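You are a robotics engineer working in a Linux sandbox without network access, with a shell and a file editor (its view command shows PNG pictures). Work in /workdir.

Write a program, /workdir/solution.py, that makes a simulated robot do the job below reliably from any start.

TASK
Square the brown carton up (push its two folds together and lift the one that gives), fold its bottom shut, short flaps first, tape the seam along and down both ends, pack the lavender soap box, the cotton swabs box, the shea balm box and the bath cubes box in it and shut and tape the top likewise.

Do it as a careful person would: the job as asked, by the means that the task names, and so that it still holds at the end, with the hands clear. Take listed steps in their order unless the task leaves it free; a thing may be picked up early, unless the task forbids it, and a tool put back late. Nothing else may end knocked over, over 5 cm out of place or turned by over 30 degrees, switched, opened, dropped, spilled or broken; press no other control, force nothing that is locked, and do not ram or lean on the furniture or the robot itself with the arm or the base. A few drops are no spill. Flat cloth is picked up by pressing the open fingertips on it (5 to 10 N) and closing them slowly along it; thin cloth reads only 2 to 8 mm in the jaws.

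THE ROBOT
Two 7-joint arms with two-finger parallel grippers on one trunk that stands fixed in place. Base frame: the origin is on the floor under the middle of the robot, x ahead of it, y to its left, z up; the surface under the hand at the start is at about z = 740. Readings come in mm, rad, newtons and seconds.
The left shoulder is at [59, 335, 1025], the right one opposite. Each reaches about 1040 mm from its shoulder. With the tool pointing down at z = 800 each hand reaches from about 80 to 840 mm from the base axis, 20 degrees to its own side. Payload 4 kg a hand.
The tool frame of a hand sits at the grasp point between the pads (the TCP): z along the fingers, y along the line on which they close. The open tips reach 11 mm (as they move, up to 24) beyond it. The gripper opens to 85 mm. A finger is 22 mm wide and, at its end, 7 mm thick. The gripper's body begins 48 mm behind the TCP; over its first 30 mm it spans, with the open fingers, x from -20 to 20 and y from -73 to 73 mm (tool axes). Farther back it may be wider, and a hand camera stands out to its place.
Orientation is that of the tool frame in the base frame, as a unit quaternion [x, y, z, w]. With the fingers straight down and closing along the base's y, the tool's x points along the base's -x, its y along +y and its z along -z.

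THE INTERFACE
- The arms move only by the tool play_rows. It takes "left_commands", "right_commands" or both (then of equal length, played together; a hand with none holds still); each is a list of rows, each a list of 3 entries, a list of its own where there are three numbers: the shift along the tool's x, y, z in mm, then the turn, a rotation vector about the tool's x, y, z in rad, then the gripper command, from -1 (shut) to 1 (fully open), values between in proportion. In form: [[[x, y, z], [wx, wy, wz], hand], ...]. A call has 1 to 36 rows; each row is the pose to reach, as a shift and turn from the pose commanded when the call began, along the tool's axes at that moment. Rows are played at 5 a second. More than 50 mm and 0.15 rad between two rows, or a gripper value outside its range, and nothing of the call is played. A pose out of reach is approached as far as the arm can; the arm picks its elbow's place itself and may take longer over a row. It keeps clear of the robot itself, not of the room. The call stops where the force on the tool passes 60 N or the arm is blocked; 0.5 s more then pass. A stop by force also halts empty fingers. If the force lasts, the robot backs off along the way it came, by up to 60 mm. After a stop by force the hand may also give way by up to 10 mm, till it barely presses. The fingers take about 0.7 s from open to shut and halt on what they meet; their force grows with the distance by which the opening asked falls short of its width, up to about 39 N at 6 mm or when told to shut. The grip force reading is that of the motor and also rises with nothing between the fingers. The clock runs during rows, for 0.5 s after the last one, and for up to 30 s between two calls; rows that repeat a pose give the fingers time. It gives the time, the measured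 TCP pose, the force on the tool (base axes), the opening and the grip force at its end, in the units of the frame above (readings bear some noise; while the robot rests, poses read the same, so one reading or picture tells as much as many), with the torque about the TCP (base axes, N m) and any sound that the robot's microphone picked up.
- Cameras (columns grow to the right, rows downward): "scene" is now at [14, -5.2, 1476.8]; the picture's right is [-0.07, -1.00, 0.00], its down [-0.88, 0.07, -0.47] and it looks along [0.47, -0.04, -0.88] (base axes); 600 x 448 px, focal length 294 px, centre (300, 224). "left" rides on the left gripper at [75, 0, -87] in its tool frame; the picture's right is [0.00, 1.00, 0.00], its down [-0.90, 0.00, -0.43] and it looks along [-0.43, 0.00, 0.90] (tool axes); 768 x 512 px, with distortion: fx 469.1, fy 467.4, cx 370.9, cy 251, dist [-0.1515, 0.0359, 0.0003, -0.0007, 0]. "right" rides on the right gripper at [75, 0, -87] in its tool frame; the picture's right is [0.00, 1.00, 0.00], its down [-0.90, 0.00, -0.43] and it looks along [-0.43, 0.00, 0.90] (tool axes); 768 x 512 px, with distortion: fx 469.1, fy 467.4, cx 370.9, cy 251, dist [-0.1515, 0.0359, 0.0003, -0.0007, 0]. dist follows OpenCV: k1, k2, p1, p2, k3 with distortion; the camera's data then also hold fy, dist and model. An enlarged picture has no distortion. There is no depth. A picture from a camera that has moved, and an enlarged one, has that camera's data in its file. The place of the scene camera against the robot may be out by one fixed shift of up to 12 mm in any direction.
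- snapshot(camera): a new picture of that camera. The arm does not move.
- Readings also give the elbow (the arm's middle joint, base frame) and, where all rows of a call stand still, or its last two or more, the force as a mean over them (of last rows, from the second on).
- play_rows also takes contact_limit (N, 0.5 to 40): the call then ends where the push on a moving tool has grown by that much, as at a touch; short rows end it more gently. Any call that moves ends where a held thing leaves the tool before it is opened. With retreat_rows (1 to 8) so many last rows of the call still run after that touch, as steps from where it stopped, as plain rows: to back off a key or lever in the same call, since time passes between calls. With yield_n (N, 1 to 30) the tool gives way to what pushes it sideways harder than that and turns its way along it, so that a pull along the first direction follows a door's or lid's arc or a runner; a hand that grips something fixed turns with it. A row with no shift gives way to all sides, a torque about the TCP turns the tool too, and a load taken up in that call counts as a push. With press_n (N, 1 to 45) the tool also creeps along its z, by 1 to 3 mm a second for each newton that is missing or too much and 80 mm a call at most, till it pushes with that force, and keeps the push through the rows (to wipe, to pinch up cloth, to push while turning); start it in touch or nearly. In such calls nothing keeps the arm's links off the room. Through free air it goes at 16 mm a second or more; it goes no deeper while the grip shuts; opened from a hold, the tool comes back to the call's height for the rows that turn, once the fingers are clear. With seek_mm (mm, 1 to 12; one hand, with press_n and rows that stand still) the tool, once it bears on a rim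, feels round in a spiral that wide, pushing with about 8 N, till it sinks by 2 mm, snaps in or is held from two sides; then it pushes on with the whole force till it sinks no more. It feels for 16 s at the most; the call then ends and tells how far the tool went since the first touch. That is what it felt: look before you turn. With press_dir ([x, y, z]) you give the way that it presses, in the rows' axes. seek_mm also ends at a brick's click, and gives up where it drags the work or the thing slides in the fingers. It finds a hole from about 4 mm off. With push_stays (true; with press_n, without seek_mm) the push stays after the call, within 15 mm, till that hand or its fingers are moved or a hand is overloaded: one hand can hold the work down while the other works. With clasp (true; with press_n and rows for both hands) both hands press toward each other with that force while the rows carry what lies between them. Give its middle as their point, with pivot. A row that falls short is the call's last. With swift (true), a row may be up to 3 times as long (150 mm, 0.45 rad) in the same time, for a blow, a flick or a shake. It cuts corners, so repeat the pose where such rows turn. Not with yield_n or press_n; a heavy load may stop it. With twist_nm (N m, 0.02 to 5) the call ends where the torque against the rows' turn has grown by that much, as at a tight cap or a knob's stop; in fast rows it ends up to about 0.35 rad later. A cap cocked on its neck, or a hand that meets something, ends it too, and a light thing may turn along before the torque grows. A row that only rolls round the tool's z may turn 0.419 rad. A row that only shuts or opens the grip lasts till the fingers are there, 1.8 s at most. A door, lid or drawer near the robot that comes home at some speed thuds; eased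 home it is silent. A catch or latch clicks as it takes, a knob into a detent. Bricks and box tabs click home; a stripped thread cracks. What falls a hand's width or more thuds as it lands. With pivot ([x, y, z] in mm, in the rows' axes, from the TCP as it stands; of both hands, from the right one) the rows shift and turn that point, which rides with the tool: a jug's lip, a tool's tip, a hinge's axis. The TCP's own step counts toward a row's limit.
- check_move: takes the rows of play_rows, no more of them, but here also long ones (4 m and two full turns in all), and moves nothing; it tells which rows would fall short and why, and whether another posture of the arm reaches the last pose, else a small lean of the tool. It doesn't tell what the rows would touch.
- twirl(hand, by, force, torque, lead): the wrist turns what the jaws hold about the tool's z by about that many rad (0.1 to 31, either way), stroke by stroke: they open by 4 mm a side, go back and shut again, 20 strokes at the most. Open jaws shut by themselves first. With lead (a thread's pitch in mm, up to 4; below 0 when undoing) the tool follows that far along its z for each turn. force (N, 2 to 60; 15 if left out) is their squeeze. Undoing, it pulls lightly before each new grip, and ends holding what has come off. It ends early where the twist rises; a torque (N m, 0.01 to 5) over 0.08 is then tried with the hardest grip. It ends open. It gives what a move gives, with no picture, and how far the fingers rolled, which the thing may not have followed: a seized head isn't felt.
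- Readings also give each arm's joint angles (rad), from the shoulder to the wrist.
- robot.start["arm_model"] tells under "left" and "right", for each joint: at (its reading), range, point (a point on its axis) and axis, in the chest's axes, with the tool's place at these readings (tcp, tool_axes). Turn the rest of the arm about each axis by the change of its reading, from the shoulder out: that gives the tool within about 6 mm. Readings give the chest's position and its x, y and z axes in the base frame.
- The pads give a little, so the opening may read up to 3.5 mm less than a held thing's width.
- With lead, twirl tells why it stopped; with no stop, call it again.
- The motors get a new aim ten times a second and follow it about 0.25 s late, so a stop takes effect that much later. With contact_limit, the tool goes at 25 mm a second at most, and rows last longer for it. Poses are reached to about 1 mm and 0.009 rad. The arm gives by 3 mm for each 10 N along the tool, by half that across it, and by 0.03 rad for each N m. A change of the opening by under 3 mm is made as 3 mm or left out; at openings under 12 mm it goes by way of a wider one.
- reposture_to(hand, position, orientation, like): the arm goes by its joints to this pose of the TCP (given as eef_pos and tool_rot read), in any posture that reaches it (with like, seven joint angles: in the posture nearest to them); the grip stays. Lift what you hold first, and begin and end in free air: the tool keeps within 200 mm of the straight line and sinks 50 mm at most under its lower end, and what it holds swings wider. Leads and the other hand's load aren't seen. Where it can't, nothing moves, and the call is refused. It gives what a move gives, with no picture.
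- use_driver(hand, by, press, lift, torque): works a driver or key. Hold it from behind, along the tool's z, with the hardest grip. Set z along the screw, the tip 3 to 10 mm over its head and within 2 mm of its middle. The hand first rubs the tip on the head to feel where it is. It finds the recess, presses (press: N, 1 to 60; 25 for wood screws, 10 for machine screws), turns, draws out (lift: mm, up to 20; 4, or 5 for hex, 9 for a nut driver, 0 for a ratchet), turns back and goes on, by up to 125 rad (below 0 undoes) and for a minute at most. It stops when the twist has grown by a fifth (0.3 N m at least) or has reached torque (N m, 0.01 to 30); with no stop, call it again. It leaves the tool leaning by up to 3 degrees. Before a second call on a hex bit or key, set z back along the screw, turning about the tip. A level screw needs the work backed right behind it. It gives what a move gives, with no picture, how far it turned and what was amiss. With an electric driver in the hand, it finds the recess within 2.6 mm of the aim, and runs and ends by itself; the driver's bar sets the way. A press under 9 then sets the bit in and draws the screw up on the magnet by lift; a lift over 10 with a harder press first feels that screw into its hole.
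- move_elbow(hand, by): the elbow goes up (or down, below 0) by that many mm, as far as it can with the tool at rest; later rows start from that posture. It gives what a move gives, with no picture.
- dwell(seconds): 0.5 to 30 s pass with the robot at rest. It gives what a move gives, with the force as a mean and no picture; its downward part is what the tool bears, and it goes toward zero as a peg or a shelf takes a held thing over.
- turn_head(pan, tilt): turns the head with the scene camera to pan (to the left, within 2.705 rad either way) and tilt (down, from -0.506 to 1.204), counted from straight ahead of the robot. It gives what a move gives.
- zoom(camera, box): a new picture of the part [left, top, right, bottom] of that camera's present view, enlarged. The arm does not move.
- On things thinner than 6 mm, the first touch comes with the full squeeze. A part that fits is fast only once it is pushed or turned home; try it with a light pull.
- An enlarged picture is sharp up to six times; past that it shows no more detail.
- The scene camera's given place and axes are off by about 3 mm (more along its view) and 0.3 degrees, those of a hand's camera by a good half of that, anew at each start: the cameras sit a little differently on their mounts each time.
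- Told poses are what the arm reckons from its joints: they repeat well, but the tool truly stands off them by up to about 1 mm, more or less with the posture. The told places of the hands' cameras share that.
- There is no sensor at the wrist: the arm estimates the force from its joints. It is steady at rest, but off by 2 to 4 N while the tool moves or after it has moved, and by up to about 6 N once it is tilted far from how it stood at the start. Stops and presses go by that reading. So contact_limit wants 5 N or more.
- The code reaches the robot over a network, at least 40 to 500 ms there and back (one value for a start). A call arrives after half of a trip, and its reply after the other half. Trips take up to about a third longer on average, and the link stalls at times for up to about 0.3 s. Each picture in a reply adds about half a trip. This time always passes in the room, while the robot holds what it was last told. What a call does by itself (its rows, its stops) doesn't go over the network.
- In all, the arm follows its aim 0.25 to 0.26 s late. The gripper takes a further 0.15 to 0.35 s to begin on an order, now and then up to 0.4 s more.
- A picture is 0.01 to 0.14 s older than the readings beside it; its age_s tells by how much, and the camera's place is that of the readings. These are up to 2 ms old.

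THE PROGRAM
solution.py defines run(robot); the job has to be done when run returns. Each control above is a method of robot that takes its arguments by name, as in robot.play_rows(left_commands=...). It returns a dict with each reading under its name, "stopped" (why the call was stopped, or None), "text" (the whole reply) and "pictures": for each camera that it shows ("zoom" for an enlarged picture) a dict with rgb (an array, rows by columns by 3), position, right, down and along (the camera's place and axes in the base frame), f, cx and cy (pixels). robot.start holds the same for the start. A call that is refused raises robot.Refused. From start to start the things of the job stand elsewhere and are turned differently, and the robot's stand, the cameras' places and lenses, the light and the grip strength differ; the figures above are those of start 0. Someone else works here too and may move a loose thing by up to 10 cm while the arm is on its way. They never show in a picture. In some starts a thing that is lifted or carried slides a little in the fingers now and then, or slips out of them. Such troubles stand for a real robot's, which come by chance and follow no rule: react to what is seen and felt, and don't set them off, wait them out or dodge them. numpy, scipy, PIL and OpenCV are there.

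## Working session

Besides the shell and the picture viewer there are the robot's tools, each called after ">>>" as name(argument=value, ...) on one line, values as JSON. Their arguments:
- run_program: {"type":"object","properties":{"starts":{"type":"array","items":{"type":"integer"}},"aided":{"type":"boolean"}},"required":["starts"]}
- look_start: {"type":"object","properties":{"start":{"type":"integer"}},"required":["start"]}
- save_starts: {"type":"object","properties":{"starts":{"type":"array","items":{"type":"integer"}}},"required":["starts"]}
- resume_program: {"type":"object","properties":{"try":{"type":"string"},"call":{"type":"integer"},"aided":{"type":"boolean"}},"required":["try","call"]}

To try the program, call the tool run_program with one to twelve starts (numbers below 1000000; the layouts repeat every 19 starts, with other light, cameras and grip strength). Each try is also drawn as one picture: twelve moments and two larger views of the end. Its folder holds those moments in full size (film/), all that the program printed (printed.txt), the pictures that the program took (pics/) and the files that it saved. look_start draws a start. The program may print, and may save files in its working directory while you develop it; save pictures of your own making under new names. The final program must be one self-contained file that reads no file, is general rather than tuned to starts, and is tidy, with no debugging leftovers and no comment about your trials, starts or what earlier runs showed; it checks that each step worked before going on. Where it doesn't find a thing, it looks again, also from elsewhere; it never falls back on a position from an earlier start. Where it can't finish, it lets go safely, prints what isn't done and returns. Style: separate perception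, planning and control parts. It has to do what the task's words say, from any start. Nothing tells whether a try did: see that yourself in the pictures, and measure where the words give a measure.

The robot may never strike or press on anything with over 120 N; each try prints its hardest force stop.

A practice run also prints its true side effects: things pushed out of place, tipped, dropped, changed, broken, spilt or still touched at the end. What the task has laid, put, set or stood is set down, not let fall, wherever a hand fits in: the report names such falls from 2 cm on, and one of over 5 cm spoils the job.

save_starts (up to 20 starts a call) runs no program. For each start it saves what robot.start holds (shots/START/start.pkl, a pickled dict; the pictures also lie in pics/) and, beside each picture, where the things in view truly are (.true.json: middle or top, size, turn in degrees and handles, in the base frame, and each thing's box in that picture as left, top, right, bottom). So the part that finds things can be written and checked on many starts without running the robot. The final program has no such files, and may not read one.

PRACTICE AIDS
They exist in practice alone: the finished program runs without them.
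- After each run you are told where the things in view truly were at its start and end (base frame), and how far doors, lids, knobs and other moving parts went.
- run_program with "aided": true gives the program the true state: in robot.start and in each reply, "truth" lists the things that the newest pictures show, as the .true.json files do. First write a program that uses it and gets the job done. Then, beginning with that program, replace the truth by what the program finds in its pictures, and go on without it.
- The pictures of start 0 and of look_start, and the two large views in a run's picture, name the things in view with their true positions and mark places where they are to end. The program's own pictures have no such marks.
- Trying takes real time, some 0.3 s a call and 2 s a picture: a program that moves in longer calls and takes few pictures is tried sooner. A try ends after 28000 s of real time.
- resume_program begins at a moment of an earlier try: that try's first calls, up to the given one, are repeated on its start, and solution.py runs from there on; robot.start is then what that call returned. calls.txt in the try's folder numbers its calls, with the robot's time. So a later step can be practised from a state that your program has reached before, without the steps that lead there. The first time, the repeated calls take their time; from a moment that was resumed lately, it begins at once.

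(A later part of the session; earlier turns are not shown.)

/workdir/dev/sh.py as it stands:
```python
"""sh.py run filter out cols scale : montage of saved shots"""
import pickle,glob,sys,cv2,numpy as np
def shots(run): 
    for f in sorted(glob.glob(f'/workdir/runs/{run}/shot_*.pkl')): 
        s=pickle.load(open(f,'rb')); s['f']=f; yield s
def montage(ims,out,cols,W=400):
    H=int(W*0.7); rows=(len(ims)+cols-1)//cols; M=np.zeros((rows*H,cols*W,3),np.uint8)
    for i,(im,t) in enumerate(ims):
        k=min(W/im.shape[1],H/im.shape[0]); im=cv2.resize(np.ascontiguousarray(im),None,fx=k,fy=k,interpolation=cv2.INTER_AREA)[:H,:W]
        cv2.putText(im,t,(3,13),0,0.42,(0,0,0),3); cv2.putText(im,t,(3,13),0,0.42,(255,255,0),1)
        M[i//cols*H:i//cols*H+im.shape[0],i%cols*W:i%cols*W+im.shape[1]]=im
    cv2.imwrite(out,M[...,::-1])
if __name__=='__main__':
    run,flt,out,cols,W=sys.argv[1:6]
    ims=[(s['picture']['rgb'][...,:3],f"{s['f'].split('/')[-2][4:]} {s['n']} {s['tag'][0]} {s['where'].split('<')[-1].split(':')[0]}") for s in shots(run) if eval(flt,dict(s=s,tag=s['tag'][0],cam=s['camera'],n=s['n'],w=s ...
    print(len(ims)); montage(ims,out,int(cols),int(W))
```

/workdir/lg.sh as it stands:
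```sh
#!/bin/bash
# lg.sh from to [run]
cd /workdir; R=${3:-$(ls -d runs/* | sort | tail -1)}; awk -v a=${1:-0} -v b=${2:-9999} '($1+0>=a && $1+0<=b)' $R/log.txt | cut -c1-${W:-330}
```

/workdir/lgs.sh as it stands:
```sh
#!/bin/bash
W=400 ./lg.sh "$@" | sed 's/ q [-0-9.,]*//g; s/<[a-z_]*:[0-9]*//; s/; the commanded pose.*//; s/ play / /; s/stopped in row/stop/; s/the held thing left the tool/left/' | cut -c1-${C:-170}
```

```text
truly, parts that move: brown carton back top flap turns from 90 (shut) to 0 (open) degrees: 0 at the start, 0 to 0 on the way, 0 at the end; brown carton back wall turns from 90 (shut) to 0 (open) degrees: 178 at the start, 178 to 178 on the way, 178 at the end; brown carton back bottom flap turns from 90 (shut) to 0 (open) degrees: 0 at the start, 0 to 0 on the way, 0 at the end; brown carton front top flap turns from 90 (shut) to 0 (open) degrees: 0 at the start, 0 to 0 on the way, 0 at the end; brown carton left top flap turns from 90 (shut) to 0 (open) degrees: 0 at the start, 0 to 0 on the way, 0 at the end; brown carton left wall turns from 90 (shut) to 0 (open) degrees: 2 at the start, 2 to 2 on the way, 2 at the end; brown carton front bottom flap turns from 90 (shut) to 0 (open) degrees: 0 at the start, 0 to 0 on the way, 0 at the end; brown carton left bottom flap turns from 90 (shut) to 0 (open) degrees: 0 at the start, 0 to 0 on the way, 0 at the end
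FAILED TypeError unsupported operand type(s) for -: 'float' and 'NoneType' ['run:1691', 'do:982', 'survey:1028', 'survey:1569', 'true_carton:1529']
30s real

start 26: the program ran to its end; ended at 923 s after 378 calls; force stops 0; side effects: none; picture: runs/056_start26/film.png
truly, at the start (base frame, mm): brown carton middle [369.0, -83.0, 742.0], turned -67.0 degrees; lavender soap box middle [487.0, 176.0, 761.0], turned 64.0 degrees; brown carton inside top [328.0, -101.0, 818.0], turned -67.0 degrees; cotton swabs box middle [410.0, 315.0, 764.0], turned 64.0 degrees; shea balm box middle [526.0, 257.0, 764.0], turned 64.0 degrees; bath cubes box middle [370.0, 234.0, 762.0], turned 64.0 degrees; carton leaflet middle [684.0, -152.0, 873.0], turned -84.0 degrees; brown carton back top flap middle [509.0, -186.0, 751.0], turned to 0.0 degrees (shut 90.0, open 0.0); brown carton back wall middle [428.0, -221.0, 751.0], turned to 178.0 degrees (shut 90.0, open 0.0); brown carton front top flap middle [450.0, -48.0, 742.0], turned to 0.0 degrees (shut 90.0, open 0.0); brown carton back bottom flap middle [346.0, -256.0, 751.0], turned to 0.0 degrees (shut 90.0, open 0.0); brown carton left top flap middle [433.0, -17.0, 748.0], turned to 0.0 degrees (shut 90.0, open 0.0); grey goods tray middle [448.0, 246.0, 746.0], turned 64.0 degrees; brown carton left wall middle [355.0, -51.0, 748.0], turned to 2.0 degrees (shut 90.0, open 0.0); brown carton front bottom flap middle [287.0, -118.0, 742.0], turned to 0.0 degrees (shut 90.0, open 0.0); brown carton left bottom flap middle [277.0, -85.0, 748.0], turned to 0.0 degrees (shut 90.0, open 0.0)
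truly, at the end (base frame, mm): brown carton middle [433.0, -154.0, 792.0], turned -125.0 degrees; red tape gun middle [416.0, -501.0, 769.0], turned -16.0 degrees; grey goods tray middle [448.0, 246.0, 746.0], turned 64.0 degrees; brown carton left top flap middle [412.0, -50.0, 839.0], turned to 89.7 degrees (shut 90.0, open 0.0); brown carton left wall middle [433.0, -19.0, 792.0], turned to 89.9 degrees (shut 90.0, open 0.0); brown carton back top flap middle [338.0, -88.0, 843.0], turned to 90.0 degrees (shut 90.0, open 0.0); brown carton back wall middle [306.0, -67.0, 792.0], turned to 90.1 degrees (shut 90.0, open 0.0); brown carton front top flap middle [401.0, -133.0, 843.0], turned to 90.0 degrees (shut 90.0, open 0.0); brown carton right top flap middle [327.0, -171.0, 839.0], turned to 89.7 degrees (shut 90.0, open 0.0); brown carton right wall middle [306.0, -202.0, 792.0], turned to 89.9 degrees (shut 90.0, open 0.0)
truly, parts that move: brown carton back top flap turns from 90 (shut) to 0 (open) degrees: 0 at the start, -0.5 to 90 on the way, 90 at the end; brown carton back wall turns from 90 (shut) to 0 (open) degrees: 178 at the start, 45 to 178 on the way, 90.1 at the end; brown carton front top flap turns from 90 (shut) to 0 (open) degrees: 0 at the start, -1 to 90 on the way, 90 at the end; brown carton back bottom flap turns from 90 (shut) to 0 (open) degrees: 0 at the start, -0.2 to 90.3 on the way, 90 at the end; brown carton left top flap turns from 90 (shut) to 0 (open) degrees: 0 at the start, 0 to 89.8 on the way, 89.7 at the end; brown carton left wall turns from 90 (shut) to 0 (open) degrees: 2 at the start, 2 to 135 on the way, 89.9 at the end; brown carton front bottom flap turns from 90 (shut) to 0 (open) degrees: 0 at the start,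 0 to 90.3 on the way, 90 at the end; brown carton left bottom flap turns from 90 (shut) to 0 (open) degrees: 0 at the start, 0 to 91.9 on the way, 89.7 at the end
carton look:1015<square_up:1099 tube 87 off [11.  -0.1] 0.3
gun off [27. -7.  0.] -7.0 0
held [-52.8 -16.5  -0.6] 44.1
TROUBLE call 101 the right hand has lost its hold ['carry:929', 'move:867', '_check_loads:752']
gun off [-65.  49.   0.] 4.0 0
held [-46.9 -16.5   5.5] 9.9
held [-50.4 -16.5   5.3] 10.7
cotton swabs box off [ 37. -55.   0.]
s17=376 s18=378 1732s real

start 8: the program ran to its end; ended at 917 s after 415 calls; force stops 1, the hardest at 68 N; side effects: none; picture: runs/056_start8/film.png
truly, at the start (base frame, mm): brown carton middle [390.0, -275.0, 742.0], turned -90.0 degrees; lavender soap box middle [323.0, 34.0, 761.0], turned 4.0 degrees; brown carton inside top [345.0, -275.0, 818.0], turned -90.0 degrees; cotton swabs box middle [403.0, 170.0, 764.0], turned 4.0 degrees; shea balm box middle [413.0, 41.0, 764.0], turned 4.0 degrees; bath cubes box middle [313.0, 163.0, 762.0], turned 4.0 degrees; brown carton back top flap middle [479.0, -425.0, 751.0], turned to 0.0 degrees (shut 90.0, open 0.0); carton leaflet middle [720.0, -330.0, 873.0], turned -90.0 degrees; brown carton front top flap middle [479.0, -275.0, 742.0], turned to 0.0 degrees (shut 90.0, open 0.0); brown carton left top flap middle [475.0, -240.0, 748.0], turned to 0.0 degrees (shut 90.0, open 0.0); grey goods tray middle [363.0, 102.0, 746.0], turned 4.0 degrees; brown carton back wall middle [390.0, -425.0, 751.0], turned to 178.0 degrees (shut 90.0, open 0.0); brown carton left wall middle [390.0, -240.0, 748.0], turned to 2.0 degrees (shut 90.0, open 0.0); brown carton back bottom flap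 middle [301.0, -425.0, 751.0], turned to 0.0 degrees (shut 90.0, open 0.0); brown carton front bottom flap middle [301.0, -275.0, 742.0], turned to 0.0 degrees (shut 90.0, open 0.0); brown carton left bottom flap middle [305.0, -240.0, 748.0], turned to 0.0 degrees (shut 90.0, open 0.0)
truly, at the end (base frame, mm): brown carton middle [500.0, -249.0, 792.0], turned -140.0 degrees; red tape gun middle [408.0, -669.0, 769.0], turned 0.0 degrees; grey goods tray middle [363.0, 102.0, 746.0], turned 4.0 degrees; brown carton right top flap middle [394.0, -237.0, 839.0], turned to 89.7 degrees (shut 90.0, open 0.0); brown carton front top flap middle [475.0, -219.0, 843.0], turned to 89.9 degrees (shut 90.0, open 0.0); brown carton right wall middle [364.0, -262.0, 792.0], turned to 89.8 degrees (shut 90.0, open 0.0); carton leaflet middle [720.0, -330.0, 873.0], turned -90.0 degrees; brown carton back top flap middle [425.0, -161.0, 843.0], turned to 90.0 degrees (shut 90.0, open 0.0); brown carton left top flap middle [507.0, -143.0, 839.0], turned to 89.7 degrees (shut 90.0, open 0.0); brown carton back wall middle [400.0, -131.0, 792.0], turned to 90.2 degrees (shut 90.0, open 0.0); brown carton left wall middle [536.0, -118.0, 792.0], turned to 89.8 degrees (shut 90.0, open 0.0)
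truly, parts that move: brown carton back top flap turns from 90 (shut) to 0 (open) degrees: 0 at the start, 0 to 90 on the way, 90 at the end; brown carton front top flap turns from 90 (shut) to 0 (open) degrees: 0 at the start, -0.3 to 89.9 on the way, 89.9 at the end; brown carton left top flap turns from 90 (shut) to 0 (open) degrees: 0 at the start, 0 to 90.6 on the way, 89.7 at the end; brown carton back wall turns from 90 (shut) to 0 (open) degrees: 178 at the start, 45 to 178 on the way, 90.2 at the end; brown carton left wall turns from 90 (shut) to 0 (open) degrees: 2 at the start, 2 to 135 on the way, 89.8 at the end; brown carton back bottom flap turns from 90 (shut) to 0 (open) degrees: 0 at the start, -0.4 to 90.1 on the way, 90 at the end; brown carton front bottom flap turns from 90 (shut) to 0 (open) degrees: 0 at the start, 0 to 90.1 on the way, 90 at the end; brown carton left bottom flap turns from 90 (shut) to 0 (open) degrees: 0 at the start, 0 to 91.7 on the way, 89.7 at the end
carton look:1015<square_up:1099 tube 2 off [27.3 -2.7] 1.2
TROUBLE call 37 the carton does not stay square ['square_up:1101']
TROUBLE call 46 stopped in row 4 (left hand): the force on the tool passed its limit at 68 N (the readings are from after the stop); the commanded pose is now the mea ['square_up:1095', 'slide_flat:1042', 'move:877']
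carton look:1015<square_up:1093 tube 87 off [0. 0.] 0.1
carton look:1015<square_up:1099 tube 87 off [33.3 -4.3] 1.5
gun off [30. 10.  0.] 0.0 0
held [-50.9 -16.5   0.3] 44.9
held [-56.4 -16.5   0.9] 44.2
TROUBLE call 158 the right hand has lost its hold ['carry:929', 'move:867', '_check_loads:752']
gun off [-14. -73.   0.] 46.0 0
held [-50.3 -16.5   0.8] 43.6
held [-50.4 -16.5   0.9] 44.6
s17=413 s18=415 1887s real

start 10: the program ran to its end; ended at 691 s after 282 calls; force stops 0; side effects: none; picture: runs/056_start10/film.png
truly, at the start (base frame, mm): brown carton middle [403.0, -77.0, 742.0], turned -98.0 degrees; lavender soap box middle [506.0, 273.0, 761.0], turned 139.0 degrees; brown carton inside top [359.0, -70.0, 818.0], turned -98.0 degrees; cotton swabs box middle [353.0, 233.0, 764.0], turned 139.0 degrees; shea balm box middle [438.0, 331.0, 764.0], turned 139.0 degrees; bath cubes box middle [422.0, 174.0, 762.0], turned 139.0 degrees; brown carton front top flap middle [491.0, -90.0, 742.0], turned to 0.0 degrees (shut 90.0, open 0.0); brown carton back top flap middle [469.0, -238.0, 751.0], turned to 0.0 degrees (shut 90.0, open 0.0); brown carton left top flap middle [492.0, -54.0, 748.0], turned to 0.0 degrees (shut 90.0, open 0.0); carton leaflet middle [735.0, -124.0, 873.0], turned -94.0 degrees; brown carton back wall middle [381.0, -225.0, 751.0], turned to 178.0 degrees (shut 90.0, open 0.0); brown carton left wall middle [408.0, -42.0, 748.0], turned to 2.0 degrees (shut 90.0, open 0.0); grey goods tray middle [430.0, 253.0, 746.0], turned 139.0 degrees; brown carton front bottom flap middle [315.0, -64.0, 742.0], turned to 0.0 degrees (shut 90.0, open 0.0); brown carton left bottom flap middle [324.0, -30.0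, 748.0], turned to 0.0 degrees (shut 90.0, open 0.0); brown carton back bottom flap middle [293.0, -212.0, 751.0], turned to 0.0 degrees (shut 90.0, open 0.0)
truly, at the end (base frame, mm): brown carton middle [432.0, -124.0, 792.0], turned -125.0 degrees; lavender soap box middle [398.0, -39.0, 764.0], turned 145.0 degrees; brown carton inside top [369.0, -80.0, 748.0], turned -125.0 degrees; cotton swabs box middle [341.0, -120.0, 767.0], turned -35.0 degrees; shea balm box middle [398.0, -41.0, 801.0], turned 145.0 degrees; bath cubes box middle [343.0, -119.0, 805.0], turned -35.0 degrees; red tape gun middle [387.0, -515.0, 769.0], turned -13.0 degrees; grey goods tray middle [430.0, 253.0, 746.0], turned 139.0 degrees; brown carton left top flap middle [411.0, -19.0, 842.0], turned to 86.5 degrees (shut 90.0, open 0.0); brown carton back top flap middle [328.0, -52.0, 870.0], turned to 45.6 degrees (shut 90.0, open 0.0); brown carton front top flap middle [410.0, -109.0, 871.0], turned to 43.9 degrees (shut 90.0, open 0.0); brown carton back wall middle [306.0, -36.0, 792.0], turned to 90.1 degrees (shut 90.0, open 0.0); brown carton left bottom flap middle [411.0, -20.0, 745.0], turned to 89.7 degrees (shut 90.0, open 0.0); brown carton back bottom flap middle [337.0, -58.0, 742.0], turned to 90.0 degrees (shut 90.0, open 0.0); brown carton right top flap middle [327.0, -140.0, 841.0], turned to 86.6 degrees (shut 90.0, open 0.0); brown carton front bottom flap middle [401.0, -102.0, 742.0], turned to 90.0 degrees (shut 90.0, open 0.0)
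truly, parts that move: brown carton front top flap turns from 90 (shut) to 0 (open) degrees: 0 at the start, -0.3 to 84.7 on the way, 43.9 at the end; brown carton back top flap turns from 90 (shut) to 0 (open) degrees: 0 at the start, -0.7 to 83.8 on the way, 45.6 at the end; brown carton left top flap turns from 90 (shut) to 0 (open) degrees: 0 at the start, 0 to 90.9 on the way, 86.5 at the end; brown carton back wall turns from 90 (shut) to 0 (open) degrees: 178 at the start, 45 to 178 on the way, 90.1 at the end; brown carton left wall turns from 90 (shut) to 0 (open) degrees: 2 at the start, 2 to 135 on the way, 89.9 at the end; brown carton front bottom flap turns from 90 (shut) to 0 (open) degrees: 0 at the start, 0 to 90.1 on the way, 90 at the end; brown carton left bottom flap turns from 90 (shut) to 0 (open) degrees: 0 at the start, 0 to 92.5 on the way, 89.7 at the end; brown carton back bottom flap turns from 90 (shut) to 0 (open) degrees: 0 at the start, -0.1 to 90.1 on the way, 90 at the end
carton look:1015<square_up:1099 tube 88 off [29.  -1.5] 1.0
gun off [4. 3. 0.] -13.0 0
held [-53.3 -16.5  -1.1] 42.7
FAILED TypeError unsupported operand type(s) for -: 'NoneType' and 'float' ['run:1691', 'do:982', 'fold_shut:1226', 'look:1015', 'carton:1585', 'true_carton:1539']
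s14=244 s15=261 1278s real

start 12: the program ran to its end; ended at 753 s after 347 calls; force stops 0; side effects: none; picture: runs/056_start12/film.png
truly, at the start (base frame, mm): brown carton middle [436.0, -191.0, 742.0], turned -91.0 degrees; lavender soap box middle [497.0, 135.0, 761.0], turned 134.0 degrees; brown carton inside top [391.0, -190.0, 818.0], turned -91.0 degrees; cotton swabs box middle [341.0, 109.0, 764.0], turned 134.0 degrees; shea balm box middle [435.0, 199.0, 764.0], turned 134.0 degrees; bath cubes box middle [403.0, 45.0, 762.0], turned 134.0 degrees; carton leaflet middle [693.0, -295.0, 873.0], turned -81.0 degrees; brown carton back top flap middle [521.0, -343.0, 751.0], turned to 0.0 degrees (shut 90.0, open 0.0); brown carton back wall middle [432.0, -341.0, 751.0], turned to 178.0 degrees (shut 90.0, open 0.0); brown carton front top flap middle [525.0, -193.0, 742.0], turned to 0.0 degrees (shut 90.0, open 0.0); grey goods tray middle [419.0, 122.0, 746.0], turned 134.0 degrees; brown carton back bottom flap middle [343.0, -339.0, 751.0], turned to 0.0 degrees (shut 90.0, open 0.0); brown carton left top flap middle [521.0, -158.0, 748.0], turned to 0.0 degrees (shut 90.0, open 0.0); red tape gun middle [381.0, -550.0, 769.0], turned -3.0 degrees; brown carton left wall middle [437.0, -156.0, 748.0], turned to 2.0 degrees (shut 90.0, open 0.0); brown carton front bottom flap middle [347.0, -189.0, 742.0], turned to 0.0 degrees (shut 90.0, open 0.0)
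truly, at the end (base frame, mm): brown carton middle [459.0, -249.0, 792.0], turned -130.0 degrees; red tape gun middle [383.0, -548.0, 769.0], turned -4.0 degrees; grey goods tray middle [419.0, 122.0, 746.0], turned 134.0 degrees; brown carton right top flap middle [353.0, -257.0, 839.0], turned to 89.7 degrees (shut 90.0, open 0.0); brown carton front top flap middle [430.0, -225.0, 843.0], turned to 90.0 degrees (shut 90.0, open 0.0); brown carton right wall middle [328.0, -286.0, 792.0], turned to 89.9 degrees (shut 90.0, open 0.0); brown carton back top flap middle [370.0, -175.0, 843.0], turned to 90.0 degrees (shut 90.0, open 0.0); carton leaflet middle [693.0, -295.0, 873.0], turned -81.0 degrees; brown carton left top flap middle [447.0, -143.0, 839.0], turned to 89.7 degrees (shut 90.0, open 0.0); brown carton left wall middle [471.0, -114.0, 792.0], turned to 89.9 degrees (shut 90.0, open 0.0); brown carton back wall middle [341.0, -151.0, 792.0], turned to 90.1 degrees (shut 90.0, open 0.0)
truly, parts that move: brown carton back top flap turns from 90 (shut) to 0 (open) degrees: 0 at the start, 0 to 90 on the way, 90 at the end; brown carton back wall turns from 90 (shut) to 0 (open) degrees: 178 at the start, 45 to 178 on the way, 90.1 at the end; brown carton front top flap turns from 90 (shut) to 0 (open) degrees: 0 at the start, -0.3 to 90 on the way, 90 at the end; brown carton back bottom flap turns from 90 (shut) to 0 (open) degrees: 0 at the start, -0.2 to 90.3 on the way, 90 at the end; brown carton left top flap turns from 90 (shut) to 0 (open) degrees: 0 at the start, 0 to 90.9 on the way, 89.7 at the end; brown carton left wall turns from 90 (shut) to 0 (open) degrees: 2 at the start, 2 to 135 on the way, 89.9 at the end; brown carton front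 bottom flap turns from 90 (shut) to 0 (open) degrees: 0 at the start, 0 to 90.3 on the way, 90 at the end; brown carton left bottom flap turns from 90 (shut) to 0 (open) degrees: 0 at the start, 0 to 93 on the way, 89.7 at the end
carton look:1015<square_up:1099 tube 89 off [21.1 -0.3] 1.6
s17=345 s18=347 1485s real

start 16: the program ran to its end; ended at 763 s after 351 calls; force stops 0; side effects: none; picture: runs/056_start16/film.png
truly, at the start (base frame, mm): brown carton middle [404.0, -85.0, 742.0], turned -92.0 degrees; lavender soap box middle [359.0, 231.0, 761.0], turned -79.0 degrees; brown carton inside top [359.0, -83.0, 818.0], turned -92.0 degrees; cotton swabs box middle [504.0, 168.0, 764.0], turned -79.0 degrees; shea balm box middle [376.0, 143.0, 764.0], turned -79.0 degrees; bath cubes box middle [486.0, 257.0, 762.0], turned -79.0 degrees; brown carton back top flap middle [488.0, -238.0, 751.0], turned to 0.0 degrees (shut 90.0, open 0.0); brown carton front top flap middle [493.0, -88.0, 742.0], turned to 0.0 degrees (shut 90.0, open 0.0); brown carton left top flap middle [490.0, -53.0, 748.0], turned to 0.0 degrees (shut 90.0, open 0.0); brown carton back wall middle [399.0, -235.0, 751.0], turned to 178.0 degrees (shut 90.0, open 0.0); brown carton left wall middle [405.0, -50.0, 748.0], turned to 2.0 degrees (shut 90.0, open 0.0); grey goods tray middle [431.0, 200.0, 746.0], turned -79.0 degrees; carton leaflet middle [789.0, -207.0, 873.0], turned -106.0 degrees; brown carton back bottom flap middle [310.0, -232.0, 751.0], turned to 0.0 degrees (shut 90.0, open 0.0); brown carton front bottom flap middle [315.0, -82.0, 742.0], turned to 0.0 degrees (shut 90.0, open 0.0); brown carton left bottom flap middle [320.0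, -47.0, 748.0], turned to 0.0 degrees (shut 90.0, open 0.0)
truly, at the end (base frame, mm): brown carton middle [519.0, -158.0, 792.0], turned -140.0 degrees; red tape gun middle [442.0, -461.0, 769.0], turned 15.0 degrees; grey goods tray middle [431.0, 200.0, 746.0], turned -79.0 degrees; brown carton back top flap middle [445.0, -70.0, 843.0], turned to 90.1 degrees (shut 90.0, open 0.0); brown carton left top flap middle [526.0, -52.0, 839.0], turned to 89.8 degrees (shut 90.0, open 0.0); brown carton back wall middle [420.0, -41.0, 792.0], turned to 90.3 degrees (shut 90.0, open 0.0); brown carton left wall middle [555.0, -27.0, 792.0], turned to 89.7 degrees (shut 90.0, open 0.0); brown carton front top flap middle [495.0, -129.0, 843.0], turned to 90.1 degrees (shut 90.0, open 0.0); brown carton right top flap middle [413.0, -147.0, 839.0], turned to 89.8 degrees (shut 90.0, open 0.0); brown carton right wall middle [384.0, -171.0, 792.0], turned to 89.7 degrees (shut 90.0, open 0.0)
truly, parts that move: brown carton back top flap turns from 90 (shut) to 0 (open) degrees: 0 at the start, -0.3 to 90.1 on the way, 90.1 at the end; brown carton front top flap turns from 90 (shut) to 0 (open) degrees: 0 at the start, -1.3 to 90.1 on the way, 90.1 at the end; brown carton left top flap turns from 90 (shut) to 0 (open) degrees: 0 at the start, 0 to 90.1 on the way, 89.8 at the end; brown carton back wall turns from 90 (shut) to 0 (open) degrees: 178 at the start, 45 to 178 on the way, 90.3 at the end; brown carton left wall turns from 90 (shut) to 0 (open) degrees: 2 at the start, 2 to 135 on the way, 89.7 at the end; brown carton back bottom flap turns from 90 (shut) to 0 (open) degrees: 0 at the start, -0.2 to 90.3 on the way, 90 at the end; brown carton front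 bottom flap turns from 90 (shut) to 0 (open) degrees: 0 at the start, 0 to 90.3 on the way, 90 at the end; brown carton left bottom flap turns from 90 (shut) to 0 (open) degrees: 0 at the start, 0 to 92.4 on the way, 89.7 at the end
carton look:1015<square_up:1099 tube 88 off [27.  1.] 1.1
gun off [  3. -13.   0.] 1.0 0
held [-46.1 -16.5   3.9] 30.0
TROUBLE call 219 the left hand has lost its hold ['take_box:1391', 'take:886', '_check_loads:752']
held [-50.9 -16.5   4. ] 27.8
s17=349 s18=351 1521s real

start 17: the program ran to its end; ended at 152 s after 53 calls; force stops 2, the hardest at 67 N; side effects: none; picture: runs/056_start17/film.png
truly, at the start (base frame, mm): brown carton middle [482.0, -231.0, 742.0], turned -73.0 degrees; lavender soap box middle [557.0, 128.0, 761.0], turned 149.0 degrees; brown carton inside top [439.0, -245.0, 818.0], turned -73.0 degrees; cotton swabs box middle [414.0, 62.0, 764.0], turned 149.0 degrees; shea balm box middle [480.0, 173.0, 764.0], turned 149.0 degrees; bath cubes box middle [491.0, 16.0, 762.0], turned 149.0 degrees; grey goods tray middle [486.0, 95.0, 746.0], turned 149.0 degrees; brown carton back wall middle [527.0, -374.0, 751.0], turned to 178.0 degrees (shut 90.0, open 0.0); brown carton back bottom flap middle [442.0, -401.0, 751.0], turned to 0.0 degrees (shut 90.0, open 0.0); brown carton back top flap middle [611.0, -348.0, 751.0], turned to 0.0 degrees (shut 90.0, open 0.0); brown carton front bottom flap middle [397.0, -258.0, 742.0], turned to 0.0 degrees (shut 90.0, open 0.0); brown carton left wall middle [471.0, -198.0, 748.0], turned to 2.0 degrees (shut 90.0, open 0.0); brown carton left bottom flap middle [390.0, -223.0, 748.0], turned to 0.0 degrees (shut 90.0, open 0.0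); brown carton front top flap middle [566.0, -205.0, 742.0], turned to 0.0 degrees (shut 90.0, open 0.0); brown carton left top flap middle [552.0, -172.0, 748.0], turned to 0.0 degrees (shut 90.0, open 0.0); red tape gun middle [485.0, -652.0, 769.0], turned -15.0 degrees
truly, at the end (base frame, mm): brown carton middle [487.0, -254.0, 742.0], turned -97.0 degrees; lavender soap box middle [557.0, 128.0, 761.0], turned 149.0 degrees; brown carton inside top [443.0, -249.0, 818.0], turned -97.0 degrees; cotton swabs box middle [414.0, 62.0, 764.0], turned 149.0 degrees; shea balm box middle [480.0, 173.0, 764.0], turned 149.0 degrees; bath cubes box middle [491.0, 16.0, 762.0], turned 149.0 degrees; brown carton right wall middle [475.0, -365.0, 819.0], turned to 89.9 degrees (shut 90.0, open 0.0); brown carton right bottom flap middle [390.0, -356.0, 818.0], turned to -0.0 degrees (shut 90.0, open 0.0); brown carton right top flap middle [559.0, -375.0, 818.0], turned to -0.0 degrees (shut 90.0, open 0.0); brown carton back wall middle [487.0, -254.0, 895.0], turned to 90.1 degrees (shut 90.0, open 0.0); red tape gun middle [485.0, -652.0, 769.0], turned -15.0 degrees; brown carton back bottom flap middle [399.0, -244.0, 895.0], turned to 0.0 degrees (shut 90.0, open 0.0); grey goods tray middle [486.0, 95.0, 746.0], turned 149.0 degrees; brown carton back top flap middle [576.0, -265.0, 895.0], turned to 0.0 degrees (shut 90.0, open 0.0); brown carton left bottom flap middle [416.0, -133.0, 819.0], turned to 0.0 degrees (shut 90.0, open 0.0); brown carton front bottom flap middle [399.0, -244.0, 742.0], turned to 0.3 degrees (shut 90.0, open 0.0)
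truly, parts that move: brown carton back wall turns from 90 (shut) to 0 (open) degrees: 178 at the start, 45 to 178 on the way, 90.1 at the end; brown carton back bottom flap turns from 90 (shut) to 0 (open) degrees: 0 at the start, 0 to 0 on the way, 0 at the end; brown carton back top flap turns from 90 (shut) to 0 (open) degrees: 0 at the start, 0 to 0 on the way, 0 at the end; brown carton front bottom flap turns from 90 (shut) to 0 (open) degrees: 0 at the start, 0 to 0.3 on the way, 0.3 at the end; brown carton left wall turns from 90 (shut) to 0 (open) degrees: 2 at the start, 2 to 135 on the way, 89.9 at the end; brown carton left bottom flap turns from 90 (shut) to 0 (open) degrees: 0 at the start, 0 to 0 on the way, 0 at the end; brown carton front top flap turns from 90 (shut) to 0 (open) degrees: 0 at the start, 0 to 0.1 on the way, 0.1 at the end; brown carton left top flap turns from 90 (shut) to 0 (open) degrees: 0 at the start, 0 to 0 on the way, 0 at the end
carton look:1015<square_up:1099 tube 2 off [9.6 4. ] -0.1
TROUBLE call 34 the carton does not stay square ['square_up:1101']
TROUBLE call 42 stopped in row 4 (left hand): the force on the tool passed its limit at 62 N (the readings are from after the stop); the commanded pose is now the mea ['lift_fold:1069', 'follow:1061', 'move:877']
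TROUBLE call 49 stopped in row 3 (left hand): the force on the tool passed its limit at 67 N (the readings are from after the stop); the commanded pose is now the mea ['square_up:1096', 'lift_fold:1068', 'move:877']
FAILED Trouble stopped in row 3 (left hand): the force on the tool passed its limit at 67 N (the readings are from after the stop); the commanded pose is now the measured one ['run:1691', 'do:986', 'do:982', 'square_up:1096', 'lift_fold:1068', 'move:877']
s1=8 261s real

start 18: the program ran to its end; ended at 756 s after 338 calls; force stops 0; side effects: none; picture: runs/056_start18/film.png
truly, at the start (base frame, mm): brown carton middle [476.0, -121.0, 742.0], turned -83.0 degrees; lavender soap box middle [624.0, 176.0, 761.0], turned 95.0 degrees; brown carton inside top [432.0, -126.0, 818.0], turned -83.0 degrees; cotton swabs box middle [486.0, 254.0, 764.0], turned 95.0 degrees; shea balm box middle [616.0, 266.0, 764.0], turned 95.0 degrees; bath cubes box middle [494.0, 165.0, 762.0], turned 95.0 degrees; brown carton left top flap middle [557.0, -76.0, 748.0], turned to 0.0 degrees (shut 90.0, open 0.0); brown carton left wall middle [472.0, -86.0, 748.0], turned to 2.0 degrees (shut 90.0, open 0.0); brown carton front top flap middle [565.0, -111.0, 742.0], turned to 0.0 degrees (shut 90.0, open 0.0); grey goods tray middle [555.0, 215.0, 746.0], turned 95.0 degrees; brown carton back top flap middle [582.0, -260.0, 751.0], turned to 0.0 degrees (shut 90.0, open 0.0); brown carton back wall middle [493.0, -270.0, 751.0], turned to 178.0 degrees (shut 90.0, open 0.0); brown carton left bottom flap middle [388.0, -95.0, 748.0], turned to 0.0 degrees (shut 90.0, open 0.0); brown carton front bottom flap middle [388.0, -131.0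, 742.0], turned to 0.0 degrees (shut 90.0, open 0.0); carton leaflet middle [769.0, -220.0, 873.0], turned -86.0 degrees; brown carton back bottom flap middle [405.0, -280.0, 751.0], turned to 0.0 degrees (shut 90.0, open 0.0)
truly, at the end (base frame, mm): brown carton middle [483.0, -175.0, 792.0], turned -135.0 degrees; red tape gun middle [450.0, -442.0, 769.0], turned -6.0 degrees; grey goods tray middle [555.0, 215.0, 746.0], turned 95.0 degrees; brown carton left top flap middle [480.0, -68.0, 839.0], turned to 89.7 degrees (shut 90.0, open 0.0); brown carton left wall middle [507.0, -41.0, 792.0], turned to 89.9 degrees (shut 90.0, open 0.0); brown carton back top flap middle [401.0, -93.0, 843.0], turned to 90.0 degrees (shut 90.0, open 0.0); brown carton back wall middle [374.0, -66.0, 792.0], turned to 90.1 degrees (shut 90.0, open 0.0); brown carton right top flap middle [377.0, -173.0, 839.0], turned to 89.7 degrees (shut 90.0, open 0.0); brown carton front top flap middle [456.0, -148.0, 843.0], turned to 90.0 degrees (shut 90.0, open 0.0); brown carton right wall middle [350.0, -200.0, 792.0], turned to 89.9 degrees (shut 90.0, open 0.0)
truly, parts that move: brown carton left top flap turns from 90 (shut) to 0 (open) degrees: 0 at the start, 0 to 90.8 on the way, 89.7 at the end; brown carton left wall turns from 90 (shut) to 0 (open) degrees: 2 at the start, 2 to 135 on the way, 89.9 at the end; brown carton front top flap turns from 90 (shut) to 0 (open) degrees: 0 at the start, -0.4 to 90 on the way, 90 at the end; brown carton back top flap turns from 90 (shut) to 0 (open) degrees: 0 at the start, -0.3 to 90 on the way, 90 at the end; brown carton back wall turns from 90 (shut) to 0 (open) degrees: 178 at the start, 45 to 178 on the way, 90.1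 at the end; brown carton left bottom flap turns from 90 (shut) to 0 (open) degrees: 0 at the start, 0 to 92.3 on the way, 89.7 at the end; brown carton front bottom flap turns from 90 (shut) to 0 (open) degrees: 0 at the start, 0 to 90.1 on the way, 90 at the end; brown carton back bottom flap turns from 90 (shut) to 0 (open) degrees: 0 at the start, 0 to 90.2 on the way, 90 at the end
carton look:1015<square_up:1099 tube 88 off [21.   0.3] 1.5
held [-46.3 -16.5   4.2] 23.3
s17=336 s18=338 1431s real
```

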